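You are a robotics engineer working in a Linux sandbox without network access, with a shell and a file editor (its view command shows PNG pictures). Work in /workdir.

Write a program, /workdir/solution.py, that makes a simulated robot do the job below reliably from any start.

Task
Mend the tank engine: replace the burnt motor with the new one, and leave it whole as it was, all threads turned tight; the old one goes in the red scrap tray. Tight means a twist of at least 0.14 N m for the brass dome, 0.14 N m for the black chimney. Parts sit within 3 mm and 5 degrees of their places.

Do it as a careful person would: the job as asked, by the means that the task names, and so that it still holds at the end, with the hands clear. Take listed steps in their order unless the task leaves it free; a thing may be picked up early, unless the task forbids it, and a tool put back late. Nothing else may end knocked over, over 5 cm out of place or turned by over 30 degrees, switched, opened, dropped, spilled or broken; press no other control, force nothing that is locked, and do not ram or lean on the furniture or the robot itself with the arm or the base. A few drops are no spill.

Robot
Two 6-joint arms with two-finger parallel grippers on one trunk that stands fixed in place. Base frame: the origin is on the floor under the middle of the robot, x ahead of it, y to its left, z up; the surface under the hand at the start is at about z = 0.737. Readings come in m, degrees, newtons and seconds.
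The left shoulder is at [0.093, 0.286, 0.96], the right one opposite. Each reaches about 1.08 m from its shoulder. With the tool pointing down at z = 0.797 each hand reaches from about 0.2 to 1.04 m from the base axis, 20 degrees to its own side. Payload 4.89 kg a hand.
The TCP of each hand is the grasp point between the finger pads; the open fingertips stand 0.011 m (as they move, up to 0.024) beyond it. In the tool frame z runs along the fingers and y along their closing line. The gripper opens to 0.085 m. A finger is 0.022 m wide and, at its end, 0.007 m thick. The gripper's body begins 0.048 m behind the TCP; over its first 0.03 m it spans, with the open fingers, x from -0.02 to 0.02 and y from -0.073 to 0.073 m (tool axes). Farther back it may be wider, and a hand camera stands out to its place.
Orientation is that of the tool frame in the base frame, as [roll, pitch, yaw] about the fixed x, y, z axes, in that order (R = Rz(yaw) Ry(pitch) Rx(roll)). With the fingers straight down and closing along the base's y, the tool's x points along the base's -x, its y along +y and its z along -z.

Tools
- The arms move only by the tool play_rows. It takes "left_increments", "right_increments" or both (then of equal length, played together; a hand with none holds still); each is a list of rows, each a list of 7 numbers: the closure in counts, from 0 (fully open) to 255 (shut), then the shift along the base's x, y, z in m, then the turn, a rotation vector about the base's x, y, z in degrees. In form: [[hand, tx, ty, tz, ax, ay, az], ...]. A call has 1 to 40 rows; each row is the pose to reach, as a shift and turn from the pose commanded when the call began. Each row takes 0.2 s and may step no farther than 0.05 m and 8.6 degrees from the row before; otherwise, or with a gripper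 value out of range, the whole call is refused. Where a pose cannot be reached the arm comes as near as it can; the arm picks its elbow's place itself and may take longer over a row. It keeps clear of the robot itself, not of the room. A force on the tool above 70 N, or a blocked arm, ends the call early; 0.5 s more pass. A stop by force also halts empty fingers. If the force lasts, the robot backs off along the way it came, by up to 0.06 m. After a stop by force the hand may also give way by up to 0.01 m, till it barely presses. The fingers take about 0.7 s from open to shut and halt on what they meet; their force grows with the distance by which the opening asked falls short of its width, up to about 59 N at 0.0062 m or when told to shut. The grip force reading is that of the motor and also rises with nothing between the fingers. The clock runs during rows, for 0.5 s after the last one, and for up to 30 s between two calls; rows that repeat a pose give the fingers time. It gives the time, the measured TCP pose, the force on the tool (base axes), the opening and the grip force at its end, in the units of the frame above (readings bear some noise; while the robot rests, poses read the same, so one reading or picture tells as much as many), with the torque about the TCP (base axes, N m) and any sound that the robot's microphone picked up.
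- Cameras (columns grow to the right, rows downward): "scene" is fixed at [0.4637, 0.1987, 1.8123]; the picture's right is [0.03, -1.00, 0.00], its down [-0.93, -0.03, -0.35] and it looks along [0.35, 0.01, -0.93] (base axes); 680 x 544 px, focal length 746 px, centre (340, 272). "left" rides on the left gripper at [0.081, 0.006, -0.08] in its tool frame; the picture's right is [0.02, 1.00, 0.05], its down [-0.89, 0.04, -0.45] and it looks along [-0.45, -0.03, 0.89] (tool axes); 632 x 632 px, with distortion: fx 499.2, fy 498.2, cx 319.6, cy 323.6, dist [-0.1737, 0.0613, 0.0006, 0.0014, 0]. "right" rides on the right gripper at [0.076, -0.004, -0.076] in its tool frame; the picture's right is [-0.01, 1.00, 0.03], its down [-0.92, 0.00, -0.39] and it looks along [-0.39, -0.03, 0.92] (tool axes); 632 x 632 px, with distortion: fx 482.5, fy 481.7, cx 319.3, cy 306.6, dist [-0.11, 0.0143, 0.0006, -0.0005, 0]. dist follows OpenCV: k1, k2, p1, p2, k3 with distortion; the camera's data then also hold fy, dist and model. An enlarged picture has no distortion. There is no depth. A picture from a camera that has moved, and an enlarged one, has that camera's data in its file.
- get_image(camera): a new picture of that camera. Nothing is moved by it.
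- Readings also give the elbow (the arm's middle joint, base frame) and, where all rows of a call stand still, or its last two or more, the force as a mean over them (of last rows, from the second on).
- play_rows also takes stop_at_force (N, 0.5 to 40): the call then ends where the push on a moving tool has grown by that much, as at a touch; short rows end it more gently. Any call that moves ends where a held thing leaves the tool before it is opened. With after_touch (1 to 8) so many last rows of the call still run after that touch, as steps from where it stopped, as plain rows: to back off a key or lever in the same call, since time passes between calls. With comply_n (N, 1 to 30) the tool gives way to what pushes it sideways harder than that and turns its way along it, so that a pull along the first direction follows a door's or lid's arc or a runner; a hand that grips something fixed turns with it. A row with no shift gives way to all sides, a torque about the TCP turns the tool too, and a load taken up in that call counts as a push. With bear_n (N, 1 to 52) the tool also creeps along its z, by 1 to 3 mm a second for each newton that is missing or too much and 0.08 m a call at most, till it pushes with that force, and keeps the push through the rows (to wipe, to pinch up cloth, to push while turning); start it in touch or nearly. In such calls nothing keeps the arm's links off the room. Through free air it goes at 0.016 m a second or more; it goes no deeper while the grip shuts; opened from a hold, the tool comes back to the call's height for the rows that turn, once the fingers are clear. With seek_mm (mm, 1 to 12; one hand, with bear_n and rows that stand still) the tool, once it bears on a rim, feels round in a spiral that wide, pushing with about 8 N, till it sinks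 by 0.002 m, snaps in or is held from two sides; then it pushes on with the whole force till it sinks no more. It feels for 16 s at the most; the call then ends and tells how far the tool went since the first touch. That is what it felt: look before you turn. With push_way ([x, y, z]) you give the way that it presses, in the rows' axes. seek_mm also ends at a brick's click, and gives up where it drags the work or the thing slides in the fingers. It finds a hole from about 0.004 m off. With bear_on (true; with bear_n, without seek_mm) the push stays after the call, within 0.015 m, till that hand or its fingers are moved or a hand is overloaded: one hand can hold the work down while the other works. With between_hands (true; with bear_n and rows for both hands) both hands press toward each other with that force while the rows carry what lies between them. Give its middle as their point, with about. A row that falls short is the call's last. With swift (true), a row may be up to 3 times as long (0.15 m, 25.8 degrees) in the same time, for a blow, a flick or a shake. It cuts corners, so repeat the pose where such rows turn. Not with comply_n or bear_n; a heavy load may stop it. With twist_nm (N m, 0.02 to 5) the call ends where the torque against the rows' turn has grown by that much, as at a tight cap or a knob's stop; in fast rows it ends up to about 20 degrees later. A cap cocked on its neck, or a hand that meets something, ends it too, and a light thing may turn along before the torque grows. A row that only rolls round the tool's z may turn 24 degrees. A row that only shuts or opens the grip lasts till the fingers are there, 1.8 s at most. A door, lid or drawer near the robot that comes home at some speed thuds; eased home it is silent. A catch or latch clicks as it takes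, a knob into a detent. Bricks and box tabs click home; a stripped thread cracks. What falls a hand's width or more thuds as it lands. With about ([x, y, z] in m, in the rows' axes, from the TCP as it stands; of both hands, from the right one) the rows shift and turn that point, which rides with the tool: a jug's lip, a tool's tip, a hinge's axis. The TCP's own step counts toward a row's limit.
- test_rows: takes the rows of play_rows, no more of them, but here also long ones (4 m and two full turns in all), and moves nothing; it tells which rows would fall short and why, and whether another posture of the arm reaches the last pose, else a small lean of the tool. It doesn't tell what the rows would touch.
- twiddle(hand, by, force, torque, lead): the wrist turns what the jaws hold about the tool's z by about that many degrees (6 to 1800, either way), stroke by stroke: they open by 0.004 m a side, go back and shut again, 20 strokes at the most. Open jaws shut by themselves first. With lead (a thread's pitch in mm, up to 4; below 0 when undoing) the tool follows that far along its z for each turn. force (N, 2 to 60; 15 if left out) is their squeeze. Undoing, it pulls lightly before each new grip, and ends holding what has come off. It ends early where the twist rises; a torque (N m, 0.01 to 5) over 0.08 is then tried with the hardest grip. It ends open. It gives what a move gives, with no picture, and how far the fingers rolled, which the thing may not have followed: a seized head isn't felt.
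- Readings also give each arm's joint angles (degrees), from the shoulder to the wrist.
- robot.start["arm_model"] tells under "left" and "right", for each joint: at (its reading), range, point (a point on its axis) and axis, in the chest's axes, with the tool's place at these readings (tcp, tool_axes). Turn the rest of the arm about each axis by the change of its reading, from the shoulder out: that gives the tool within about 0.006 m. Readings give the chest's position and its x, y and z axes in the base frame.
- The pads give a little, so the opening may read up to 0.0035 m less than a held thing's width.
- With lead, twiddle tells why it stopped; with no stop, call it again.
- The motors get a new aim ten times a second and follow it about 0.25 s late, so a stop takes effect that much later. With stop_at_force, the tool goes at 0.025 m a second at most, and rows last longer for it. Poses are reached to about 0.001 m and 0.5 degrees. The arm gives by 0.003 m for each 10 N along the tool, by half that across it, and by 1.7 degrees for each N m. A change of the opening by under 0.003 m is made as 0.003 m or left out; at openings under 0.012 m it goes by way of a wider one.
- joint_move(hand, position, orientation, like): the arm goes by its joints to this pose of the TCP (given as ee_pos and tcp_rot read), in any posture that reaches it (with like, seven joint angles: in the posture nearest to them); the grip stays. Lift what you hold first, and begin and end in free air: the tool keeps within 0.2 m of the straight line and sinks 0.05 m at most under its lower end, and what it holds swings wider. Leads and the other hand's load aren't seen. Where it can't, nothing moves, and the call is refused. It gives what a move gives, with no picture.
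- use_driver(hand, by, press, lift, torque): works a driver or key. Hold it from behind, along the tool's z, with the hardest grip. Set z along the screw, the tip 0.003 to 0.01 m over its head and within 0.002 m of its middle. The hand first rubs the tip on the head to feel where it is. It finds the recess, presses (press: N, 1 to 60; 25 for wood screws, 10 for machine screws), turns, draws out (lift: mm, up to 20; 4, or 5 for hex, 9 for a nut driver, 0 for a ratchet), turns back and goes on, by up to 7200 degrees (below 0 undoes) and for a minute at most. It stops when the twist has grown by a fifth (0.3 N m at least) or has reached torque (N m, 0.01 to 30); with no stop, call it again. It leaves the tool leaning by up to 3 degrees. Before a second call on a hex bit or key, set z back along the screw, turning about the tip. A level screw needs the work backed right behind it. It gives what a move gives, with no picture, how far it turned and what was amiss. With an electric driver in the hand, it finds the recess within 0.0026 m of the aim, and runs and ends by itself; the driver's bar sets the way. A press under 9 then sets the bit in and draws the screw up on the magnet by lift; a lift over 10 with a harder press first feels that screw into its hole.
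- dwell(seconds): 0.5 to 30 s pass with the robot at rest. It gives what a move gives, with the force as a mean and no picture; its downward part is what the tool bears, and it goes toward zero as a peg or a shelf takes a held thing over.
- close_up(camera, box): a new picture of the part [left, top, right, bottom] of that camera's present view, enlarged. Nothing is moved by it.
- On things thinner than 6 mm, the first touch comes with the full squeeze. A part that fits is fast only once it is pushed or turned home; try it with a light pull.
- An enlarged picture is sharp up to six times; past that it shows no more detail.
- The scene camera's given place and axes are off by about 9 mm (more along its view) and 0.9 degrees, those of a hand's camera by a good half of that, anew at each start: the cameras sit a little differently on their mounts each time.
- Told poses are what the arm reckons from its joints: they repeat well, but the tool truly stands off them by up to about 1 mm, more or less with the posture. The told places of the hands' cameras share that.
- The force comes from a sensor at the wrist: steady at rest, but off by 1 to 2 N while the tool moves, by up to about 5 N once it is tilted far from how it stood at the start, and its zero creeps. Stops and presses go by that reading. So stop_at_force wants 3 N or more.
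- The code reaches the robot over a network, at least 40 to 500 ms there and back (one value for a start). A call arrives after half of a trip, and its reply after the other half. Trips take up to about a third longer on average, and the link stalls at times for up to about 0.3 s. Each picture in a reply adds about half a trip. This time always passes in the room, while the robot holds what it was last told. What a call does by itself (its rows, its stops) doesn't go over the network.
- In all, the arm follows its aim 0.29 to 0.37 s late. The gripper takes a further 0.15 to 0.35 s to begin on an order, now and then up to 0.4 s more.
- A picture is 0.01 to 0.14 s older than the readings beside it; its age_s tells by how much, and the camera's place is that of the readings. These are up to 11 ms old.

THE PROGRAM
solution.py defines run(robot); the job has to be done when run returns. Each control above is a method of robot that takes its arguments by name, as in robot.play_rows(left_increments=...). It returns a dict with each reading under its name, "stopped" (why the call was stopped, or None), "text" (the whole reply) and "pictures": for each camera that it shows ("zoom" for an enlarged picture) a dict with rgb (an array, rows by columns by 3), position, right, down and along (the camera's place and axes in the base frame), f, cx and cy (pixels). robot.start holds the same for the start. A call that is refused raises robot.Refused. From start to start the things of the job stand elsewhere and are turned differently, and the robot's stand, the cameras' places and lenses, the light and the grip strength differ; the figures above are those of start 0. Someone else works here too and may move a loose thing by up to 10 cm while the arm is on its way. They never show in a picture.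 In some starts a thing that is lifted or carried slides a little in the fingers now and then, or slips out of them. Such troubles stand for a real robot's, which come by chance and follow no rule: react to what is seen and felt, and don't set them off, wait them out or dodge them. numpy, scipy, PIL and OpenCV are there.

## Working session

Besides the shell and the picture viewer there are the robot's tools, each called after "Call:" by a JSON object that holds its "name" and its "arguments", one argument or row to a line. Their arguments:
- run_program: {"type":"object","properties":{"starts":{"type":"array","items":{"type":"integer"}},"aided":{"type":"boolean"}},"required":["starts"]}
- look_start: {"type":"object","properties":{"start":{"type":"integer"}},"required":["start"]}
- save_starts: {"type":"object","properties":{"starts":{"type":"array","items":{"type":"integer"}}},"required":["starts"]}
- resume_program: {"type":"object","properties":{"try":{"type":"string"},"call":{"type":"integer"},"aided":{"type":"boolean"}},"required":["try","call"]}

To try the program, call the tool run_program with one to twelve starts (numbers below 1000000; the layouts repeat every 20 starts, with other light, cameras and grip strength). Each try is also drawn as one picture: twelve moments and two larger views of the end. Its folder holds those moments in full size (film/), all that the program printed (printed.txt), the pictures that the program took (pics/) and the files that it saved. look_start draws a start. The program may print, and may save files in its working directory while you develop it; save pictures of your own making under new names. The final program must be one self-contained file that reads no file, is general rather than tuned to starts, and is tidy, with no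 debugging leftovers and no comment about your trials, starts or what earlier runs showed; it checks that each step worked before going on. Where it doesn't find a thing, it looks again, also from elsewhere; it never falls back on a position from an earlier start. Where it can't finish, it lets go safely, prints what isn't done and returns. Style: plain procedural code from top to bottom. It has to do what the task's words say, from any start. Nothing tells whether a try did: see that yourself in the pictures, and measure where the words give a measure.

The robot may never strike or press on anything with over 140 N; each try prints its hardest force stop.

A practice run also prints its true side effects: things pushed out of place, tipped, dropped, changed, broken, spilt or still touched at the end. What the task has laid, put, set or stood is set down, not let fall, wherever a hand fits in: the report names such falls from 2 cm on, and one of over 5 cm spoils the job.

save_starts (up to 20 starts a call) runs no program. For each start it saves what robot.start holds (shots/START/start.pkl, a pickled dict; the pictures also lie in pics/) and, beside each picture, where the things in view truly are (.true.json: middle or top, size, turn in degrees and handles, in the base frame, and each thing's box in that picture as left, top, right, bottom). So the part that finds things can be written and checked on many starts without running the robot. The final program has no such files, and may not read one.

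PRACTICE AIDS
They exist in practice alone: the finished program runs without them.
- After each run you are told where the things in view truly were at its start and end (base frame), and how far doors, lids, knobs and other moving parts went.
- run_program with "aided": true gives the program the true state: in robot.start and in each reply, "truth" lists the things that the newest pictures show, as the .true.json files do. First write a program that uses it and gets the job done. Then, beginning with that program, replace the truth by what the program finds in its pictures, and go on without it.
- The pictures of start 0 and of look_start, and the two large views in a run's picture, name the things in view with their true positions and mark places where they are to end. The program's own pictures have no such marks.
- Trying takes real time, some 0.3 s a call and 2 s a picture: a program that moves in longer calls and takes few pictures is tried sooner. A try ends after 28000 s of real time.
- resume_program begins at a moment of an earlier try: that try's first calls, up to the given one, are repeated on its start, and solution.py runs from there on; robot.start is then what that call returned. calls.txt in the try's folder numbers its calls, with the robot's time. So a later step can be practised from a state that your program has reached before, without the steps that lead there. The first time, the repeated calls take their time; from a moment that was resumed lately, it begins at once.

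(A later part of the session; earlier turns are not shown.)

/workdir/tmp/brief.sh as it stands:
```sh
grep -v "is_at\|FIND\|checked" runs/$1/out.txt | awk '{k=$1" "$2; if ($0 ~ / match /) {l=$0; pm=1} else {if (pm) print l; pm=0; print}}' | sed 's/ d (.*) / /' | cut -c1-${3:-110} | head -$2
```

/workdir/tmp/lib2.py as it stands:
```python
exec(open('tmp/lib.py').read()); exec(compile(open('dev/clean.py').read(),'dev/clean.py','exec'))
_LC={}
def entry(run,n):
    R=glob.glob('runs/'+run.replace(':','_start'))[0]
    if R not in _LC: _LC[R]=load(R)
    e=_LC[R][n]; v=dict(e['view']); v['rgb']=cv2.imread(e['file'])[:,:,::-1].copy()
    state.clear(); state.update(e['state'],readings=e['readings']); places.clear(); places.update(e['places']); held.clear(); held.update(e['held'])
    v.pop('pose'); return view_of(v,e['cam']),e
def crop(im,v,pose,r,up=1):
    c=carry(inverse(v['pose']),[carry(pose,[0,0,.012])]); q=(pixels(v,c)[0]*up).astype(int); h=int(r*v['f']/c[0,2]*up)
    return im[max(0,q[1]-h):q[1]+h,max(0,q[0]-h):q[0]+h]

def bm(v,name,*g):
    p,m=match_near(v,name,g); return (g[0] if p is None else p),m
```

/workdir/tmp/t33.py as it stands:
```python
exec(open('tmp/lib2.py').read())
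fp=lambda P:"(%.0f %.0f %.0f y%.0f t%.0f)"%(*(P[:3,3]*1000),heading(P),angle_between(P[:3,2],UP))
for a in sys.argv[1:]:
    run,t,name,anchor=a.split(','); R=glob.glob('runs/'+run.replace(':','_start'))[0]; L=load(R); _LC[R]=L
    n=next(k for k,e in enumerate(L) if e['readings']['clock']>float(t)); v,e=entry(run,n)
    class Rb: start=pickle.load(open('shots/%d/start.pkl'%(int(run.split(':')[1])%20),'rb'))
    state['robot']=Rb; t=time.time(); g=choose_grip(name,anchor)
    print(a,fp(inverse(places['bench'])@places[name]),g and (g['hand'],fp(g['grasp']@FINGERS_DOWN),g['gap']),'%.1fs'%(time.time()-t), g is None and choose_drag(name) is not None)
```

View /workdir/tmp/m.png

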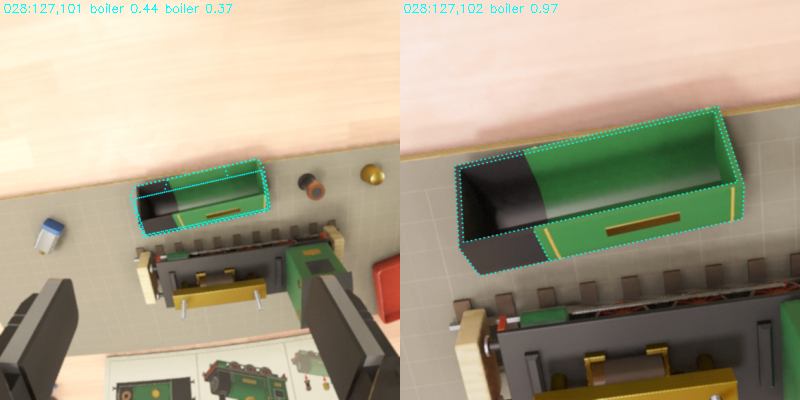

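```bash
cd /workdir && ls && ls dev tmp | head -100 && cat mk.sh && wc -l dev/*.py
```

```text
__pycache__
dev
mk.sh
pics
runs
shots
solution.py
start0
tmp
dev:
P.json
a_head.py
aided1.py
b_geom.py
ba.py
base.py
c_arm.py
cal.py
clean.py
clean_v1.py
clean_v2.py
clean_v3.py
clean_v4.py
clean_v5.py
clean_v6.py
clean_v7.py
d_shape.py
data.py
e1.py
e2.py
e3.py
e4.py
e5.py
e_models.py
f_fit.py
g_search.py
h_sight.py
i_plan.py
j_task.py
mont.py
pm.py
show.py
summ.py
summ1.py
z_break.py
z_log.py
z_resume.py
z_slip.py
z_slip2.py
z_slip3.py

tmp:
a.png
ba.pkl
brief.sh
cal.pkl
e20.py
e21.py
e22.py
e23.py
e24.py
e25.py
e26.py
e27.py
e28.py
e29.py
e30.py
e31.py
e32.py
e33.py
ed.py
fs.pkl
he.pkl
lib.py
lib2.py
lint.py
m.png
m0.png
m1.png
m2.png
m3.png
mkres.py
o1
o2
sv.py
sv2.py
t1.py
t10.pkl
t10.py
t11.py
t12.pkl
t12.py
t13.py
t14.py
t15.py
t16.py
t17.py
t18.py
t19.py
t2.py
t20.py
t21.py
t22.py
t23.py
t24.py
t25.py
t26.py
t27.py
t28.py
cd /workdir; cat dev/a_head.py dev/b_geom.py dev/c_arm.py dev/d_shape.py dev/e_models.py dev/f_fit.py dev/g_search.py dev/h_sight.py dev/i_plan.py dev/j_task.py > dev/clean.py
cat dev/clean.py "$@" > solution.py; python -m py_compile solution.py; wc -l dev/clean.py
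    46 dev/a_head.py
   216 dev/aided1.py
    51 dev/b_geom.py
    38 dev/ba.py
    62 dev/base.py
   182 dev/c_arm.py
    86 dev/cal.py
  1524 dev/clean.py
  1189 dev/clean_v1.py
  1337 dev/clean_v2.py
  1465 dev/clean_v3.py
  1483 dev/clean_v4.py
  1507 dev/clean_v5.py
  1513 dev/clean_v6.py
  1524 dev/clean_v7.py
    60 dev/d_shape.py
    22 dev/data.py
    24 dev/e1.py
    39 dev/e2.py
    57 dev/e3.py
    57 dev/e4.py
    49 dev/e5.py
   136 dev/e_models.py
   134 dev/f_fit.py
   121 dev/g_search.py
   299 dev/h_sight.py
   157 dev/i_plan.py
   338 dev/j_task.py
    13 dev/mont.py
    91 dev/pm.py
    11 dev/show.py
    28 dev/summ.py
    21 dev/summ1.py
    12 dev/z_break.py
    62 dev/z_log.py
    12 dev/z_resume.py
    18 dev/z_slip.py
    18 dev/z_slip2.py
    18 dev/z_slip3.py
 14020 total
```

```bash
cd /workdir && cat dev/j_task.py
```

```text
# ---------------------------------------------------------------- the two nuts

def spin(hand, angle, lead=0.0, pace=23.5, **limits):
    """Roll the tool about the stud, anticlockwise from above, rising by lead for each turn."""
    axis, state["twisted"] = places["engine"][:3, 2], True
    angles = np.linspace(0, angle, int(abs(angle) / pace) + 2)
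    return play(hand, [row(hand, axis * lead * a / 360, axis * a) for a in angles], **limits)


def wind_up(grip, angle, rise):
    """Roll the open fingers round a nut and centre them on its stud, rise above its seat."""
    hand, home = grip["hand"], places["engine"] @ seat(grip["name"])
    state["opening"][hand] = grip["width"] + 0.013
    spin(hand, angle)
    height = next(grasps(grip["name"]))[0][2, 3] + rise
    settle(hand, home @ hand_down(height * UP, heading(inverse(home) @ tool(hand))))


def comes_off(hand):
    """Pull lightly at a nut; draw it off its stud if it is free."""
    before, height = reading(hand, "force")[2], tool(hand)[2, 3]
    play(hand, [row(hand, 0.0015 * UP)] * 3)
    if reading(hand, "force")[2] - before < -2:
        slide(hand, -0.0015 * UP)
    elif slide(hand, 0.01 * UP, 0.002, stop_at_force=3):
        slide(hand, (height - tool(hand)[2, 3]) * UP)
    else:
        return True
    return False


def unscrew(grip):
    hand, total = grip["hand"], 0.0
    state["tight"].discard(grip["name"])
    for _ in range(10):
        wind_up(grip, -wrist_room(hand)[0], min(total, 1300) / 360 * THREAD_PITCH)
        stroke = wrist_room(hand)[1] - 20
        state["opening"][hand] = grip["width"] - SQUEEZE
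        spin(hand, stroke, THREAD_PITCH)
        total += stroke
        if not jaws_full(hand) or total > 900 and comes_off(hand):
            return
    set_jaws(hand, grip["width"] + grip["gap"])
    raise RuntimeError("the %s does not come off its stud" % grip["name"])


def times_over(twists, margin):
    """How many readings exceed a tight nut's twist by this factor. One reading alone is not trusted."""
    return np.sum(np.array(twists) > margin * TIGHT)


def tighten(grip, twists):
    """Turn a nut on in small steps, adding to the list of twists felt; tell whether it is clearly tight."""
    hand = grip["hand"]
    wind_up(grip, max(0.0, 60 - wrist_room(hand)[0]), 0.0)
    play(hand, [row(hand)] * 3)
    unloaded = reading(hand, "moment")[2]
    set_jaws(hand, grip["width"] - SQUEEZE)
    for _ in range(20):
        play(hand, [row(hand, turn=-2 * UP)] * 2)
        twists.append(reading(hand, "moment")[2] - unloaded)
        if times_over(twists, 1.55) >= 3 or times_over(twists, 1.25) >= 9:
            return True
    return False


def screw_down(grip):
    """Run a nut down its stud and tighten it; tell whether it went all the way and is tight."""
    hand, total, twists = grip["hand"], 0.0, []
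    for _ in range(8):
        wind_up(grip, wrist_room(hand)[1], max(1100 - total, 0) / 360 * THREAD_PITCH)
        stroke = wrist_room(hand)[0]
        state["opening"][hand] = grip["width"] - 0.003
        play(hand, [row(hand), row(hand), row(hand, -0.0006 * UP)])
        stopped = spin(hand, -stroke, THREAD_PITCH, 20 if total + stroke < 800 else 9, twist_nm=0.08)
        total += stroke - wrist_room(hand)[0]
        if (stopped or total > 1500) and tighten(grip, twists):
            return total > 500
    return total > 500 and times_over(twists, 1.1) >= 6


# ---------------------------------------------------------------- taking and putting

def jaws_full(hand):
    return reading(hand, "gripper_width") > state["opening"][hand] + 0.003


def let_go():
    hand, name, opening = held["hand"], held["name"], held["width"] + held["gap"]
    held.clear()
    set_jaws(hand, opening)
    glide(hand, just_off(name, tool(hand)), stand_off(hand, name, tool(hand)), pace=0.02)


def still_held():
    """Tell whether the part is still in the fingers; if it has slipped out, find it again."""
    if held and not jaws_full(held["hand"]):
        name, here = held["name"], tool(held["hand"])[:2, 3]
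        places[name] = held["from"]
        held.clear()
        find(name, here, here - [0.15, 0], places["engine"][:2, 3] + [0.18, 0])
    return bool(held)


def confirm(hand, name):
    """Look at a thing from where the hand is, else search for it; tell whether it has stayed put."""
    if inspect(hand, name):
        return True
    here, opening, before = tool(hand), state["opening"][hand], places[name]
    find(name, before[:2, 3])
    if length((places[name] - before)[:3, 3]) > 0.005:
        return False
    state["opening"][hand] = opening
    travel(hand, here)
    return True


def reach_for(grip):
    """Put the open fingers round a part; tell whether it was where expected and they got there."""
    hand, name = grip["hand"], grip["name"]
    state["opening"][hand] = grip["width"] + grip["gap"]
    if travel(hand, stand_off(hand, name, places[name] @ grip["grasp"])) or not confirm(hand, name):
        return False
    wrist = places[name] @ grip["grasp"]
    if not workable(grip, places[name]) or settle(hand, just_off(name, wrist)):
        return False
    if slide_to(hand, wrist, 0.005, stop_at_force=5):
        slide(hand, -0.0015 * wrist[:3, 2])
    if length((wrist - tool(hand))[:3, 3]) > 0.009:
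        slide(hand, -0.04 * wrist[:3, 2])
        return False
    grip["grasp"] = inverse(places[name]) @ tool(hand)
    return True


def lift_out():
    """Draw the held part out of its seat; if it catches, put it back and let go."""
    hand, start = held["hand"], tool(held["hand"])
    for point in np.array(PARTS[held["name"]]["way"]) / 1000:
        if slide_to(hand, moved(start, places["engine"][:3, :3] @ point), 0.005, stop_at_force=7):
            if jaws_full(hand):
                slide_to(hand, start, 0.004, stop_at_force=10)
                let_go()
            return


def take(grip):
    """Grip a part, unscrew it if need be, and lift it; tell whether it is in the hand."""
    hand, name = grip["hand"], grip["name"]
    if not reach_for(grip):
        return False
    fitted = name in fitted_parts()
    if fitted and name in NUTS:
        unscrew(grip)
    else:
        set_jaws(hand, grip["width"] - SQUEEZE)
    held.update(grip, **{"from": places[name]})
    if fitted:
        lift_out()
    else:
        slide(hand, 0.03 * UP, 0.01)
    return still_held()


def insert(pose):
    """Feel the held part into its seat on the engine; tell whether it got there."""
    hand, name = held["hand"], held["name"]
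    way_in = np.array([*PARTS[name]["way"][::-1], (0, 0, -3)]) / 1000

    def wrist(shift):
        return places["engine"] @ moved(pose, shift) @ held["grasp"]

    for offset in np.array([(0, 0, 0), (0, 0, 0), (1, 0, 0), (-1, 0, 0), (0, 1, 0), (0, -1, 0)]) / 1000:
        travel(hand, wrist(way_in[0] + 0.008 * UP))
        seen = still_held() and inspect(hand, "engine") and inspect(hand, name)
        if not seen or not workable(held, places["engine"] @ pose):
            return False
        settle(hand, wrist(way_in[0] + offset))
        for point in way_in[1:]:
            pace = 0.002 if length((wrist(point) - tool(hand))[:3, 3]) < 0.025 else 0.004
            if not jaws_full(hand) or slide_to(hand, wrist(point + offset), pace, stop_at_force=4):
                break
        if not still_held():
            return False
        if off_seat(name, places[name])[2, 3] < (0.0048 if name in NUTS else 0.002):
            return True
        slide_to(hand, wrist(way_in[0] + offset), 0.01)
    return False


def set_down(pose, tolerance):
    """Lower the held part till it touches; tell whether that was at most so much above this pose."""
    hand, wrist = held["hand"], pose @ held["grasp"]
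    travel(hand, moved(wrist, 0.04 * UP))
    if jaws_full(hand):
        slide(hand, -0.06 * UP, 0.004, stop_at_force=4)
    if not still_held():
        return False
    if (tool(hand) - wrist)[2, 3] < tolerance:
        return True
    slide(hand, 0.02 * UP, 0.01)
    return False


def carry_over(anchor, pose):
    """Carry the held part over a pose in an anchor's frame; tell whether it can go down there."""
    hand = held["hand"]
    for _ in range(3):
        if not (still_held() and workable(held, places[anchor] @ pose, anchor)):
            return False
        travel(hand, aloft(hand, places[anchor] @ pose @ held["grasp"]))
        if still_held() and (anchor == "bench" or confirm(hand, anchor)):
            return True
    return False


def put(anchor):
    """Set the held part down at its goal, or else on a free spot, let go and look at it."""
    hand, name, tolerance = held["hand"], held["name"], 0.0
    for where, pose in (option for options in goals(name, anchor) for option in options):
        if carry_over(where, pose):
            tolerance += 0.01 * (where != "engine")
            if insert(pose) if where == "engine" else set_down(places[where] @ pose, tolerance):
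                if where == "engine" and name in NUTS:
                    held["grasp"] = next(grasps(name))[0]
                    if screw_down(held):
                        state["tight"].add(name)
                let_go()
                confirm(hand, name)
        if not held:
            return
    raise RuntimeError("there is no place to put the %s" % name)


def is_at(name, anchor):
    if anchor == "bench":
        return places[name][2, 2] > 0.9 and is_clear(outline(name, places[name]), 15, name)
    if anchor == "tray":
        return np.all(np.abs(carry(inverse(places["tray"]), outline(name, places[name]))) < [0.062, 0.05, 0.04])
    miss = off_seat(name, places[name])
    if name in NUTS:
        return name in state["tight"] and length(miss[:3, 3]) < 0.006
    return miss[0, 0] > 0.998 and length(miss[:3, 3]) < 0.0027 and angle_between(miss[:3, 2], UP) < 3.5


def drag(grip, shift):
    """Press the shut fingertips lightly on a part and draw it along the ground."""
    hand, name = grip["hand"], grip["name"]
    if reach_for(grip):
        slide(hand, shift, 0.004, bear_n=5, push_way=[0, 0, -1])
        glide(hand, stand_off(hand, name, tool(hand)), pace=0.02)
        places[name] = moved(places[name], shift)


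def make_room(name):
    """Get at a part that cannot be gripped: draw it into the open, or move its nearest neighbour away."""
    way_out = None if name in fitted_parts() else choose_drag(name)
    distances = {part: length((places[part] - places[name])[:2, 3]) for part in PARTS
                 if part not in (name, *fitted_parts()) and not is_at(part, "tray")}
    if way_out:
        drag(*way_out)
    elif min(distances.values(), default=1) < 0.15:
        grip = choose_grip(min(distances, key=distances.get), "aside")
        if grip and take(grip):
            put("aside")
    find(name, places[name][:2, 3])


def bring(name, anchor):
    """Move a part to the bench, the tray or its seat on the engine, and see that it is there."""
    misses = 0
    for attempt in range(14):
        if attempt or state["twisted"]:
            check_engine()
        grip = choose_grip(name, anchor)
        if grip is None or misses == 3:
            make_room(name)
            misses = 0
        elif take(grip):
            put(anchor)
            if is_at(name, anchor):
                return
        else:
            misses += 1
    if not is_at(name, anchor):
        raise RuntimeError("the %s did not get to the %s" % (name, anchor))


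# ---------------------------------------------------------------- the job

STEPS = [("dome", "bench"), ("chimney", "bench"), ("boiler", "bench"), ("bar", "bench"),
         ("burnt motor", "tray"), ("new motor", "engine"),
         ("bar", "engine"), ("boiler", "engine"), ("dome", "engine"), ("chimney", "engine")]


def clear_hands():
    """Set down whatever is still held and take both hands away."""
    name = held.get("name")
    if held and length(off_seat(name, places[name])[:3, 3]) > 0.006:
        try:
            put("bench")
        except (RuntimeError, state["robot"].Refused) as trouble:
            print("The %s could not be put aside: %s." % (name, trouble))
    if held:
        slide(held["hand"], -0.3 * UP, 0.008, stop_at_force=4)
        let_go()
    for hand in HANDS:
        if jaws_full(hand):
            set_jaws(hand, float(reading(hand, "gripper_width")) + CRAMPED["gap"])
        retire(hand)


def run(robot):
    for record in (state, places, held):
        record.clear()
    state.update({"robot": robot, "readings": robot.start, "opening": dict.fromkeys(HANDS, FULL_OPENING),
                  "scale": 1.0, "safe height": TABLE_HEIGHT + 0.22, "tight": set(), "twisted": False})
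    state["told mount"] = {hand: inverse(tool(hand)) @ camera_pose(robot.start["pictures"][hand]) for hand in HANDS}
    state["mount"] = dict(state["told mount"])
    steps = list(STEPS)
    try:
        for hand in HANDS:
            calibrate(hand)
        survey_engine()
        find("tray")
        find("new motor")
        while steps:
            bring(*steps[0])
            steps.pop(0)
        print("The engine is mended, both nuts are tight and the burnt motor is in the scrap tray.")
    except (RuntimeError, robot.Refused) as trouble:
        print("Stopped: %s. Not done: %s." % (trouble, ", ".join("%s to the %s" % step for step in steps)))
    try:
        clear_hands()
    except (RuntimeError, robot.Refused) as trouble:
        print("The hands could not be taken away: %s." % trouble)
```

```bash
cd /workdir && cat dev/i_plan.py && cat tmp/t46.py tmp/t43.py && cat dev/e_models.py
```

```text
# ---------------------------------------------------------------- choosing grips and spots

def outline(name, pose):
    return carry(pose @ scaled(state["scale"]), MODELS[name]["points"])


def pinches(name):
    """Where the jaws can close on a part: (frame whose y is the closing line, width), in mm."""
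    height = PARTS[name]["height"]
    for yaw in (0, 180, 45, -45, 90, -90) if name in NUTS else (0, 180):
        for roll in (0, 180) if name == "boiler" else (0,):
            yield frame(height * UP, yaw, roll=roll), PARTS[name]["width"]
    for side in (1, -1):
        if name in SIDE_PINCH:
            y, z, roll, width = SIDE_PINCH[name]
            for yaw in (0, 180):
                yield frame([0, -side * y, z], roll=side * roll) @ frame(yaw=yaw), width
        else:
            yield frame([-5.5, 0, height], side * 90), 50


def grasps(name):
    """The tool's poses in a part's frame with the widths gripped, the straight ones first."""
    steep = () if name == "boiler" else (55, -55, 90, -90, 125, -125, 145, -145)  # the palm would meet the boiler
    for pitch in (0, 15, -15, 35, -35, *steep):
        for pinch, width in pinches(name):
            pinch[:3, 3] *= state["scale"] / 1000
            tips = hand_down(UP * (fingertip(width * state["scale"]) - 7) / 1000, 0)
            yield pinch @ frame(pitch=pitch) @ tips, width * state["scale"] / 1000


def just_off(name, wrist):
    """The tool's pose drawn back along the fingers till they are off the part."""
    return wrist @ frame([0, 0, -0.04 if name == "boiler" else -0.028])


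def stand_off(hand, name, wrist):
    """The tool's pose drawn back till the camera sees all of the part."""
    return within_reach(hand, just_off(name, wrist) @ frame([0, 0, -0.036]))


def grips(name, leeway):
    """All ways to hold a part."""
    first = nearest_hand(places["engine"][:2, 3])
    return [{"name": name, "hand": hand, "grasp": grasp, "width": width, **leeway,
             "points": carry(scaled(), hand_points(1000 * (width + leeway["gap"])))}
            for grasp, width in grasps(name) for hand in (first, other(first))]


def arm_is_clear(hand, pose, margin):
    """Whether the joints behind a leaning hand keep this margin (mm) from the table and all on it."""
    undersides = arm_pose(hand, joints_for(hand, pose))[2][3:5] - UP * (45 + margin) / 1000
    return undersides[:, 2].min() > places["bench"][2, 3] - 0.04 and is_clear(undersides, 45 + margin)


def workable(grip, pose, anchor=None):
    """Whether the hand can have this grip on a part at this pose, and come and go."""
    hand, name, wrist = grip["hand"], grip["name"], pose @ grip["grasp"]
    upward, lean, rise = UP, 65, 0.04
    if on_engine(name, pose):
        upward, lean, rise = pose[:3, 2], 14, PARTS[name]["way"][-1][2] / 1000 + 0.008

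    def is_free(tool_pose):
        return is_clear(carry(tool_pose, grip["points"]), grip["margin"], name, "tray" if anchor == "tray" else name)

    return (angle_between(wrist[:3, 2], -upward) < lean - grip["spare"] / 4
            and carry(wrist, grip["points"])[:, 2].min() > outline(name, pose)[:, 2].min() - grip["depth"]
            and is_free(wrist) and is_free(just_off(name, wrist))
            and can_reach(hand, wrist, just_off(name, wrist), moved(wrist, rise * UP), spare=grip["spare"])
            and is_free(stand_off(hand, name, wrist)) and arm_is_clear(hand, wrist, 2 * grip["margin"]))


def serves(grip, options):
    return any(workable(grip, places[anchor] @ pose, anchor) for anchor, pose in options)


def free_spots(name, roll=0, pitch=0):
    """Poses on the board and the table in front of the engine at which a part can wait."""
    if name in LONG_PARTS:
        spots = np.vstack([grid((-10, -200, 180), [y], [-63]) for y in (-215, -305)])
    else:
        xs = (-42, 45, -130, 135, -215, 220)
        spots = np.vstack([grid(xs, [-92], [-50]), grid(xs, (-180, -260), [-63])])
    hand = nearest_hand(places["tray" if name == "burnt motor" else "engine"][:2, 3])
    rise = 0.006 * (roll % 90 != 0) - outline(name, frame(pitch=pitch, roll=roll))[:, 2].min()
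    options = []
    for spot in carry(scaled(state["scale"]), spots):
        if can_reach(hand, places["bench"] @ hand_down(spot + 0.1 * UP, -90)):
            for yaw in heading(seat(name)) + np.array([0, -90, 90, 180]):
                pose = frame(spot + rise * UP, yaw, pitch, roll)
                if is_clear(bulk(name, places["bench"] @ pose), 35, name):
                    options.append(("bench", pose))
    return options


def final_poses(name, anchor):
    if anchor == "bench":
        return free_spots(name)
    if anchor == "aside":
        return [spot for spot in free_spots(name) if length((places["bench"] @ spot[1] - places[name])[:2, 3]) > 0.17]
    if anchor == "engine":
        yaws = (0, 60, -60) if name in NUTS else (0,)
        return [(anchor, seat(name) @ frame(yaw=yaw)) for yaw in yaws]
    yaws = heading(places["bench"]) - heading(places["tray"]) + np.array([0, -45, 45, -90, 90, -135, 135, 180])
    return [(anchor, frame(0.004 * UP, yaw) @ frame([0.005, 0, 0])) for yaw in yaws]


def goals(name, anchor):
    """Lists of (anchor, pose in its frame): a part's goal, then spots ever more new grips away from it.

    A small part may be laid on its side on the way. A long one that has fallen on its side is
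    set down tilted so far that it settles upright. A boiler on its back is stood on its end first.
    """
    options = final_poses(name, anchor)
    yield options
    spots = free_spots(name)
    if name not in LONG_PARTS:
        spots += free_spots(name, 90)[:32] + free_spots(name, -90)[:32]
    for _ in range(3):
        onward = [grip for grip in grips(name, ROOMY) if serves(grip, options)]
        leads = [any(serves(grip, [spot]) for grip in onward) for spot in spots]
        options = [spot for spot, lead in zip(spots, leads) if lead]
        spots = [spot for spot, lead in zip(spots, leads) if not lead]
        yield options
    yield spots
    for roll, pitch in RIGHTING.get(name, ()):
        yield free_spots(name, roll, pitch) + free_spots(name, -roll, pitch)


def choose_grip(name, anchor):
    """A grip that can take a part from where it is to its goal, or else nearer to it; None if none can."""
    for leeway in (ROOMY, CRAMPED):
        possible = [grip for grip in grips(name, leeway) if workable(grip, places[name])]
        for options in goals(name, anchor) if possible else []:
            for grip in possible:
                if serves(grip, options):
                    return {**grip, **UNDER_WAY}
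    return None


def choose_drag(name):
    """How shut fingertips can draw a part to open ground: (grip, shift); None if they cannot."""
    pose, points = places[name], carry(scaled(), hand_points(0))
    top = np.r_[bulk(name, pose).mean(0)[:2], outline(name, pose)[:, 2].max()]
    for reach, lean, way in grid((0.04, 0.08), (0, 20, 40), (-90, -45, -135, 0, 180, 45, 135, 90)):
        along = frame(top, heading(places["bench"]) + way)
        stages = [moved(pose, share * reach * along[:3, 0] + 0.004 * UP) for share in (0, 0.35, 0.7, 1)]
        if all(is_clear(bulk(name, stage), margin, name) for stage, margin in zip(stages[1:], (0, 0, 32))):
            for ahead, hand, yaw in product((0, 0.006), HANDS, (0, 180)):
                tips = hand_down([-lean / 4000, 0, fingertip(0) / 1000], yaw)
                wrist = along @ frame([ahead, 0, 0], pitch=lean) @ tips
                grip = {"name": name, "hand": hand, "grasp": inverse(pose) @ wrist, "points": points, **CRAMPED}
                if all(workable(grip, stage) for stage in stages):
                    return {**grip, **UNDER_WAY, "width": 0, "gap": 0}, reach * along[:3, 0]
    return None
exec(open('tmp/t33.py').read())
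for k in range(6):
    g=choose_grip(name,anchor)
    if g is None: print('nogrip'); break
    held.update(g); w,p=next(((w,p) for op in goals(name,anchor) for w,p in op if workable(held,places[w]@p,w)),('noplace',None)); held.clear()
    low=lambda P:1000*(carry(P@g['grasp'],g['points'])[:,2].min()-outline(name,P)[:,2].min())
    print(g['hand'],fp(g['grasp']@FINGERS_DOWN),g['gap'],'->',w,fp(p),'low %.1f %.1f'%(low(places[name]),low(places[w]@p))); places[name]=places[w]@p
    if 15<angle_between(p[:3,2],UP)<30: places[name]=places[w]@frame(p[:3,3]*[1,1,0]+[0,0,-.061],heading(p))
    elif w=='bench': places[name][2,3]+=places['bench'][2,3]-.061-outline(name,places[name])[:,2].min()
    if w==anchor: break
exec(open('tmp/t33.py').read())
pose, points = places[name], carry(scaled(), hand_points(0))
top = np.r_[bulk(name, pose).mean(0)[:2], outline(name, pose)[:, 2].max()]
def hits(P,margin):
    out=[]
    for nm in set(places)-{name}:
        local = carry(inverse(places[nm] @ scaled(state["scale"])), P); boxes = KEEP_OUT if nm == "bench" else MODELS[nm]["boxes"]
        m=np.array([margin,margin,.5]); h=np.all((local > boxes[:, :1] - m) & (local < boxes[:, 1:] + m), axis=2)
        for b in np.where(h.any(1))[0]: out.append((nm,int(b),local[h[b]][0].round()))
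    return out
for reach, lean, way in grid((0.04, 0.08), (0, 20, 40), (-90,)):
    along = frame(top, heading(places["bench"]) + way)
    stages = [moved(pose, share * reach * along[:3, 0] + 0.004 * UP) for share in (0, 0.35, 0.7, 1)]
    print(reach,lean,way,[is_clear(bulk(name, stage), margin, name) for stage, margin in zip(stages[1:], (0, 0, 32))])
    for hand in HANDS[1:]:
        for yaw in (0,180):
            wrist = along @ frame(pitch=lean) @ hand_down([-lean / 4000, 0, fingertip(0) / 1000], yaw)
            grip = {"name": name, "hand": hand, "grasp": inverse(pose) @ wrist, "points": points, **CRAMPED}
            w=stages[0]@grip['grasp']
            print('  ',hand,yaw,[workable(grip,s) for s in stages],hits(carry(w,points),1),hits(carry(just_off(name,w),points),1),can_reach(hand,w,spare=4))


def fingertip(opening):
    """How far the fingertips stand beyond the TCP at this opening."""
    return np.sqrt(57.15 ** 2 - (opening / 2 - 5.65) ** 2) - 32.6


def pad_face(opening, y):
    corners = [(x, max(z, 5)) for x, z in rounded(21.9, 42.5, 4.8)[:12] + [(-10.95, 0), (10.95, 0)]]
    return [(x, y, z - 42.5 + fingertip(opening)) for x, z in corners]


def pads_model(opening):
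    solids, lines = [], []
    for side in (-1, 1):
        inner, seam, outer = (pad_face(opening, side * (opening / 2 + y)) for y in (0.07, 1.65, 6.7))
        solids.append(inner + outer)
        lines += [[seam[-1], seam[0]], [inner[-1], outer[-1]]]
    return shape(solids, lines)


def fingers_model(opening):
    """A roomy outline of all that the fingers hide from the hand's camera."""
    tip, solids = fingertip(opening), []
    for side in (-1, 1):
        y = side * (opening / 2 + np.array([-4, -0.3, 6, 14, 24, 40]))
        solids += [grid((-12, 12), y[1:4], (tip + 1, tip - 60)),
                   np.vstack([grid((-9, 9), y[2:4], [tip - 4]), grid((-14, 14), y[2:5], [tip - 36])]),
                   grid((-20, 20), y, (tip - 35, tip - 70))]
    return shape(solids)


def hand_points(opening):
    """Points all over the fingers, knuckles, wrist and camera, to try for collisions."""
    tip, half = fingertip(opening), opening / 2
    side = np.vstack([pad_face(opening, half), pad_face(opening, half + 7),
                      grid((-8, 0, 8), [half + 14], [tip - 7]),
                      grid(np.linspace(-20, 20, 6), np.linspace(half, half + 24, 4), [tip - 36]),
                      grid(np.linspace(-20, 20, 6), np.linspace(half, min(half + 50, 73), 6), [-36])])
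    return np.vstack([side, side * [1, -1, 1], ring(43, -78), ring(48, -160), ring(48, -240),
                      grid(np.linspace(50, 110, 8), np.linspace(-30, 30, 8), [-66])])


def dome_model():
    return shape([turned([(13.15, 0), (11.7, 2.8)]), turned([(11.7, 1), (11.7, 15.15), (9.25, 21), (3, 22.5)])],
                 [ring(9.25, 21), ring(2.6, 0)], [("brass", turned([(11.7, 9), (5, 22.1)], count=8))])


def chimney_model():
    return shape([turned([(12.2, 0), (8.75, 5.25)]), turned([(8.75, 1), (8.75, 32)]),
                  turned([(8.75, 27.8), (11.35, 31.05), (10.45, 35.35)])],
                 [ring(6.75, 35.35), ring(10.45, 35.35), ring(2.6, 0)],
                 [("copper", turned([(8.6, 35.4), (11, 33.2)], count=8)),
                  ("black", turned([(3, 35.4), (8.8, 16)], count=6)), ("black", turned([(11, 2)], count=16))])


def boiler_model():
    flank = [(25.3, 0)] + [(25.3 * np.cos(a), 28.7 + 25.43 * np.sin(a)) for a in np.linspace(0, 1.184, 8)]
    section = flank + [(-y, z) for y, z in flank[::-1]]
    spots = section[4:14:3] + [(-25.4, 12), (25.4, 12), (-10, -0.1), (10, -0.1)]
    return shape([across(section, -83.85, 61.5)],
                 [across(section, 22.55), ring(4.05, 52.25, -STUD, 16), ring(4.05, 52.25, STUD, 16),
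                  rectangle(-81.3, 59, 22.8, 0)],
                 [("green", across(spots, -68, -20, 5)), ("black", across(spots, 30, 54))])


def bar_model():
    return shape([grid((-53.5, 53.5), (-10.65, 10.65), (0, 11.65))],
                 [rectangle(-53.5, 53.5, 10.65, 11.65), ring(3.2, 11.65, -STUD, 16), ring(3.2, 11.65, STUD, 16)],
                 [("brass", across([(-5, 11.7), (5, 11.7), (-10.7, 6), (10.7, 6), (0, -0.1)], -30, -10, 10, 30))])


def motor_model(cap_colour, can_colour):
    section = rounded(25.3, 20.45, 4.95)
    pinion = [(y, z + 10.2) for y, z, _ in ring(4, 0, count=12)]
    spots = [(-12.7, 10), (-6, 20.5), (0, 20.5), (6, 20.5), (12.7, 10), (0, -0.1)]
    return shape([across(section, -19.35, 19.35), across(pinion, -30.6, -22.9)],
                 [across(section, x) for x in (-19.35, 12.7, 19.35)],
                 [(cap_colour, across(spots, 16)), (can_colour, across(spots, -16, -12, 6, 10))])


def chassis_model():
    roof = [(35.75 * t, 73 - 8.5 * t * t) for t in np.linspace(-1, 1, 9)]
    solids = [grid((-138.5, 70.85), (-35.9, 35.9), (-0.5, 0)), grid((-136.3, -87), (-32.7, 32.7), (0, 64.5)),
              across(roof, -138.9, -84.95)]
    lines = []
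    for end in (-1, 1):
        solids += [turned([(4.9, 0), (4.9, 20.9)], end * STUD, 16),
                   turned([(2.45, 20.9), (2.45, 60.3), (1.5, 61.25)], end * STUD, 16),
                   grid(CRADLE + end * np.array([20.3, 23]), (-16.25, 16.25), (0, 5.7))]
        bracket = [(23, 16.25), (11.7, 16.25), (11.7, 13.55), (20.3, 13.55)]
        bracket += [(x, -y) for x, y in bracket[::-1]] + bracket[:1]
        lines += [ring(4.9, 20.9, end * STUD, 16), [(CRADLE + end * x, y, 5.7) for x, y in bracket]]
    return shape(solids, lines, [("black", grid((-60, -20, 20, 50, 65), (-30, 30), [0]))])


def tray_model():
    rim, foot = ([(x, y - width / 2, z) for x, y in rounded(long, width, 8)]
                 for long, width, z in ((121, 93.2, 24.9), (108, 82, 0)))
    return shape([rim + foot], paint=[("red", grid((-45, -15, 15, 45), (-32, 0, 32), [25]))])


MODELS = {"engine": chassis_model(), "tray": tray_model(), "dome": dome_model(), "chimney": chimney_model(),
          "boiler": boiler_model(), "bar": bar_model(), "burnt motor": motor_model("brown", "brown"),
          "new motor": motor_model("blue", "steel")}
NUTS, LONG_PARTS, MOTORS = ("dome", "chimney"), ("boiler", "bar"), ("burnt motor", "new motor")

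# Each part's seat on the deck, the height and width at which it is gripped, and its way out of
# the seat. The boiler's way leans forward, clear of the cab's roof.
PARTS = {"dome": {"seat": (-STUD, 0, 52.8), "height": 12, "width": 23.4, "way": [(0, 0, 14)]},
         "chimney": {"seat": (STUD, 0, 52.8), "height": 23, "width": 22.0, "way": [(0, 0, 14)]},
         "boiler": {"seat": (0, 0, 0), "height": 24, "width": 50.6, "way": [(0, 0, 16), (3.5, 0, 79)]},
         "bar": {"seat": (0, 0, 20.7), "height": 9.5, "width": 21.3, "way": [(0, 0, 46)]},
         "burnt motor": {"seat": (CRADLE, 0, 0), "height": 15, "width": 25.3, "way": [(0, 0, 13)]},
         "new motor": {"seat": (CRADLE, 0, 0), "height": 15, "width": 25.3, "way": [(0, 0, 13)]}}

# Where the jaws close on a part that lies on its side: y, z, the roll of their closing line, the width.
SIDE_PINCH = {"dome": (0, 11.2, 90, 22.5), "chimney": (0, 17.7, 90, 35.4),
              "boiler": (2.8, 23.4, 62, 62.7), "bar": (4, 5.8, 90, 11.7)}

# The rolls at which the boiler can lie, and the rolls and pitches by way of which a long part that
# has fallen over is righted. From the first of these it sinks back onto its underside.
BOILER_FACES = [(0,), (90, -90), (140, -140), (180,)]
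RIGHTING = {"boiler": [(22, 0), (0, -90), (180, 0)], "bar": [(50, 0)]}

# Opposite corners of the board, the track and the running gear, and of steps round the leaning leaflet.
KEEP_OUT = np.array([[(-423, -127, -80), (355, 165, -56)], [(-170, -31, -80), (102, 31, -25)],
                     [(-170, -37, -25), (102, 37, -3)],
                     *([(-260, 199 + rise / 2, -80), (260, 400, rise - 33)] for rise in range(0, 250, 30))])

# Least and greatest hue, saturation and brightness.
COLOURS = {"brass": ((18, 0.36, 25), (60, 1, 256)), "copper": ((5, 0.3, 30), (42, 1, 256)),
           "green": ((72, 0.14, 20), (158, 1, 256)), "black": ((-60, 0, 0), (300, 0.43, 150)),
           "brown": ((4, 0.17, 15), (36, 0.68, 170)), "red": ((-14, 0.48, 35), (18, 1, 256)),
           "blue": ((196, 0.14, 35), (256, 1, 256)), "steel": ((-60, 0, 60), (300, 0.48, 256))}
METALS = ("brass", "copper", "steel")
```

```bash
cd /workdir && sh tmp/brief.sh 028_start127 40 200; ls runs | tail -20; ls runs/028_start127
```

```text
   3.5 calibrated left (-0.1 4.3 3.6 | yaw -0.3 tilt 0.4)
   8.1 calibrated right (-0.7 -3.8 4.6 | yaw 0.6 tilt 0.3)
  24.2     v5 engine match 0.91 (747.1 102.3 803.9 | yaw -81.5 tilt 0.1) 
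  24.2   FOUND engine (747.1 102.3 803.9 | yaw -81.5 tilt 0.1)
  40.2 surveyed (746.4 102.0 806.0 | yaw -81.5 tilt 0.1) 1.0260826556017855
  49.1     v10 tray match 0.93 (803.3 410.9 749.6 | yaw 21.4 tilt 0.2) 
  49.1   FOUND tray (-297.1 101.7 -56.4 | yaw 103.0 tilt 0.2)
  59.8     v13 new motor match 0.96 (706.8 -120.2 752.9 | yaw 150.1 tilt 0.8) 
  59.8   FOUND new motor (214.0 -71.9 -53.1 | yaw -128.4 tilt 0.8)
  59.8 BRING ('dome', 'bench')
  59.8   grip left (0.0 0.0 29.5 | yaw 0.0 tilt 0.0) 0.02
  71.7     v15 dome match 0.93 (740.3 144.4 860.9 | yaw -171.3 tilt 0.1) 
  87.8       roll 320 False room 320 [-1.5 -2.3  0.6] [-0.23  0.04 -0.03] 0.0237
  98.9       roll 320 False room 320 [ 0.1 -2.2  2.9] [ 0.    0.07 -0.03] 0.0237
 110.0       roll 320 False room 320 [0.6 0.1 0.3] [ 0.    0.04 -0.01] 0.0237
 113.3       comes_off True
 114.7   take True
 123.9   lower down (-43.1 -94.4 -51.3 | yaw -90.0 tilt 0.0) True short 0.9
 127.2     v16 dome match 0.96 (647.2 130.8 755.6 | yaw -171.8 tilt 0.2) 
 127.2 BRING ('chimney', 'bench')
 140.1   grip left (0.0 0.0 40.9 | yaw 0.0 tilt 0.0) 0.02
 143.2     v21 chimney match 0.97 (752.8 60.2 860.2 | yaw -171.6 tilt 0.1) 
 159.4       roll 320 False room 320 [1.5 1.9 0.5] [-0.01  0.12 -0.04] 0.0221
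 170.5       roll 320 False room 320 [0.3 0.  0.2] [ 0.01  0.04 -0.02] 0.0224
 179.3       roll 320 False room 320 [ 0.5  0.3 -0.2] [ 0.    0.06 -0.04] 0.0221
 181.8       comes_off False
 193.1       roll 320 False room 320 [ 0.6 -0.3  0.5] [ 0.06  0.08 -0.02] 0.0224
 196.4       comes_off True
 197.9   take True
 207.0   lower down (46.2 -94.4 -51.3 | yaw -90.0 tilt 0.0) True short 0.8
 210.3     v22 chimney match 0.99 (659.5 41.1 755.7 | yaw -171.6 tilt 0.2) 
 210.3 BRING ('boiler', 'bench')
 223.4   grip left (0.0 0.0 38.4 | yaw 0.0 tilt 0.0) 0.02
 227.9     v26 boiler match 0.82 (745.7 103.0 806.7 | yaw -81.7 tilt 0.2) 
 241.2   take True
 241.2 Error SLIP boiler 5.3
 251.5     v28 boiler match 0.79 (672.7 81.3 769.4 | yaw -83.7 tilt 68.7) 
 251.5 Error rival boiler 0.58 0.79
 251.5   FOUND boiler (9.6 -76.0 -36.7 | yaw -2.2 tilt 68.7)
 270.6 Error no grip
024_start115
024_start116
024_start117
024_start119
024_start120
024_start121
024_start122
024_start123
024_start131
025_start131
026_start131
027_start113
028_start124
028_start125
028_start126
028_start127
028_start128
028_start129
028_start130
028_start132
calls.pkl
calls.txt
film
film.png
log.pkl
out.txt
pics
printed.txt
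solution.py
```

```bash
cd /workdir && sh tmp/brief.sh 028_start127 400 200 | tail -n +36 | head -40; cat tmp/t33.py; cat tmp/brief.sh
```

```text
 241.2 Error SLIP boiler 5.3
 251.5     v28 boiler match 0.79 (672.7 81.3 769.4 | yaw -83.7 tilt 68.7) 
 251.5 Error rival boiler 0.58 0.79
 251.5   FOUND boiler (9.6 -76.0 -36.7 | yaw -2.2 tilt 68.7)
 270.6 Error no grip
 270.6 Error make_room boiler
 270.6   grip left (0.0 0.0 40.9 | yaw 0.0 tilt 0.0) 0.02
 279.7     v34 chimney match 0.97 (556.7 30.3 745.8 | yaw -179.7 tilt 0.3) 
 279.7   FOUND chimney (43.0 -198.2 -60.3 | yaw -98.2 tilt 0.3)
 279.7   take False
 286.7     v36 boiler match 0.58 (703.0 85.2 753.6 | yaw -83.7 tilt 1.3) 
 286.7 Error rival boiler 0.58 0.67
 286.7     v37 boiler match 0.87 (666.7 80.4 777.0 | yaw -86.6 tilt 73.8) 
 286.7 Error rival boiler 0.52 0.87
 286.7   FOUND boiler (9.7 -82.1 -29.1 | yaw -5.0 tilt 73.8)
 306.9 Error no grip
 306.9 Error make_room boiler
 306.9   grip left (9.9 0.0 26.4 | yaw 0.0 tilt 35.0) 0.02
 310.2     v41 dome match 0.99 (646.7 131.0 756.2 | yaw -171.6 tilt 0.3) 
 319.4   take True
 327.2   lower down (-220.6 -94.4 -51.3 | yaw -90.0 tilt 0.0) True short 2.2
 336.3     v44 boiler match 0.76 (690.1 85.0 808.9 | yaw -82.6 tilt 179.1) 
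 336.3 Error rival boiler 0.58 0.76
 336.3   FOUND boiler (8.6 -58.2 2.8 | yaw -1.1 tilt 179.1)
 355.9 Error no grip
 355.9 Error make_room boiler
 358.8     v48 boiler match 0.77 (692.9 85.4 808.2 | yaw -82.5 tilt 172.3) 
 371.2 Error dragged boiler [-0.048 -0.064 -0.   ]
 375.9     v50 boiler match 0.75 (645.1 71.9 756.7 | yaw -77.0 tilt 12.4) 
 375.9   FOUND boiler (14.9 -104.7 -49.3 | yaw 4.5 tilt 12.4)
 394.4 Error no grip
 394.4 Error make_room boiler
 394.4   grip left (0.0 0.0 40.9 | yaw 0.0 tilt 0.0) 0.02
 399.2     v54 chimney match 1.00 (557.8 30.0 742.0 | yaw -179.7 tilt 0.2) 
 407.2   take True
 415.1   lower down (-133.4 -94.4 -51.3 | yaw -90.0 tilt 0.0) True short 0.9
 423.9     v57 boiler match 0.98 (630.6 68.7 796.1 | yaw -76.6 tilt 124.8) 
 423.9 Error rival boiler 0.43 0.98
 423.9   FOUND boiler (15.9 -119.4 -9.9 | yaw 5.0 tilt 124.8)
 442.7 Error no grip
exec(open('tmp/lib2.py').read())
fp=lambda P:"(%.0f %.0f %.0f y%.0f t%.0f)"%(*(P[:3,3]*1000),heading(P),angle_between(P[:3,2],UP))
for a in sys.argv[1:]:
    run,t,name,anchor=a.split(','); R=glob.glob('runs/'+run.replace(':','_start'))[0]; L=load(R); _LC[R]=L
    n=next(k for k,e in enumerate(L) if e['readings']['clock']>float(t)); v,e=entry(run,n)
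    class Rb: start=pickle.load(open('shots/%d/start.pkl'%(int(run.split(':')[1])%20),'rb'))
    state['robot']=Rb; t=time.time(); g=choose_grip(name,anchor)
    print(a,fp(inverse(places['bench'])@places[name]),g and (g['hand'],fp(g['grasp']@FINGERS_DOWN),g['gap']),'%.1fs'%(time.time()-t), g is None and choose_drag(name) is not None)
grep -v "is_at\|FIND\|checked" runs/$1/out.txt | awk '{k=$1" "$2; if ($0 ~ / match /) {l=$0; pm=1} else {if (pm) print l; pm=0; print}}' | sed 's/ d (.*) / /' | cut -c1-${3:-110} | head -$2
```

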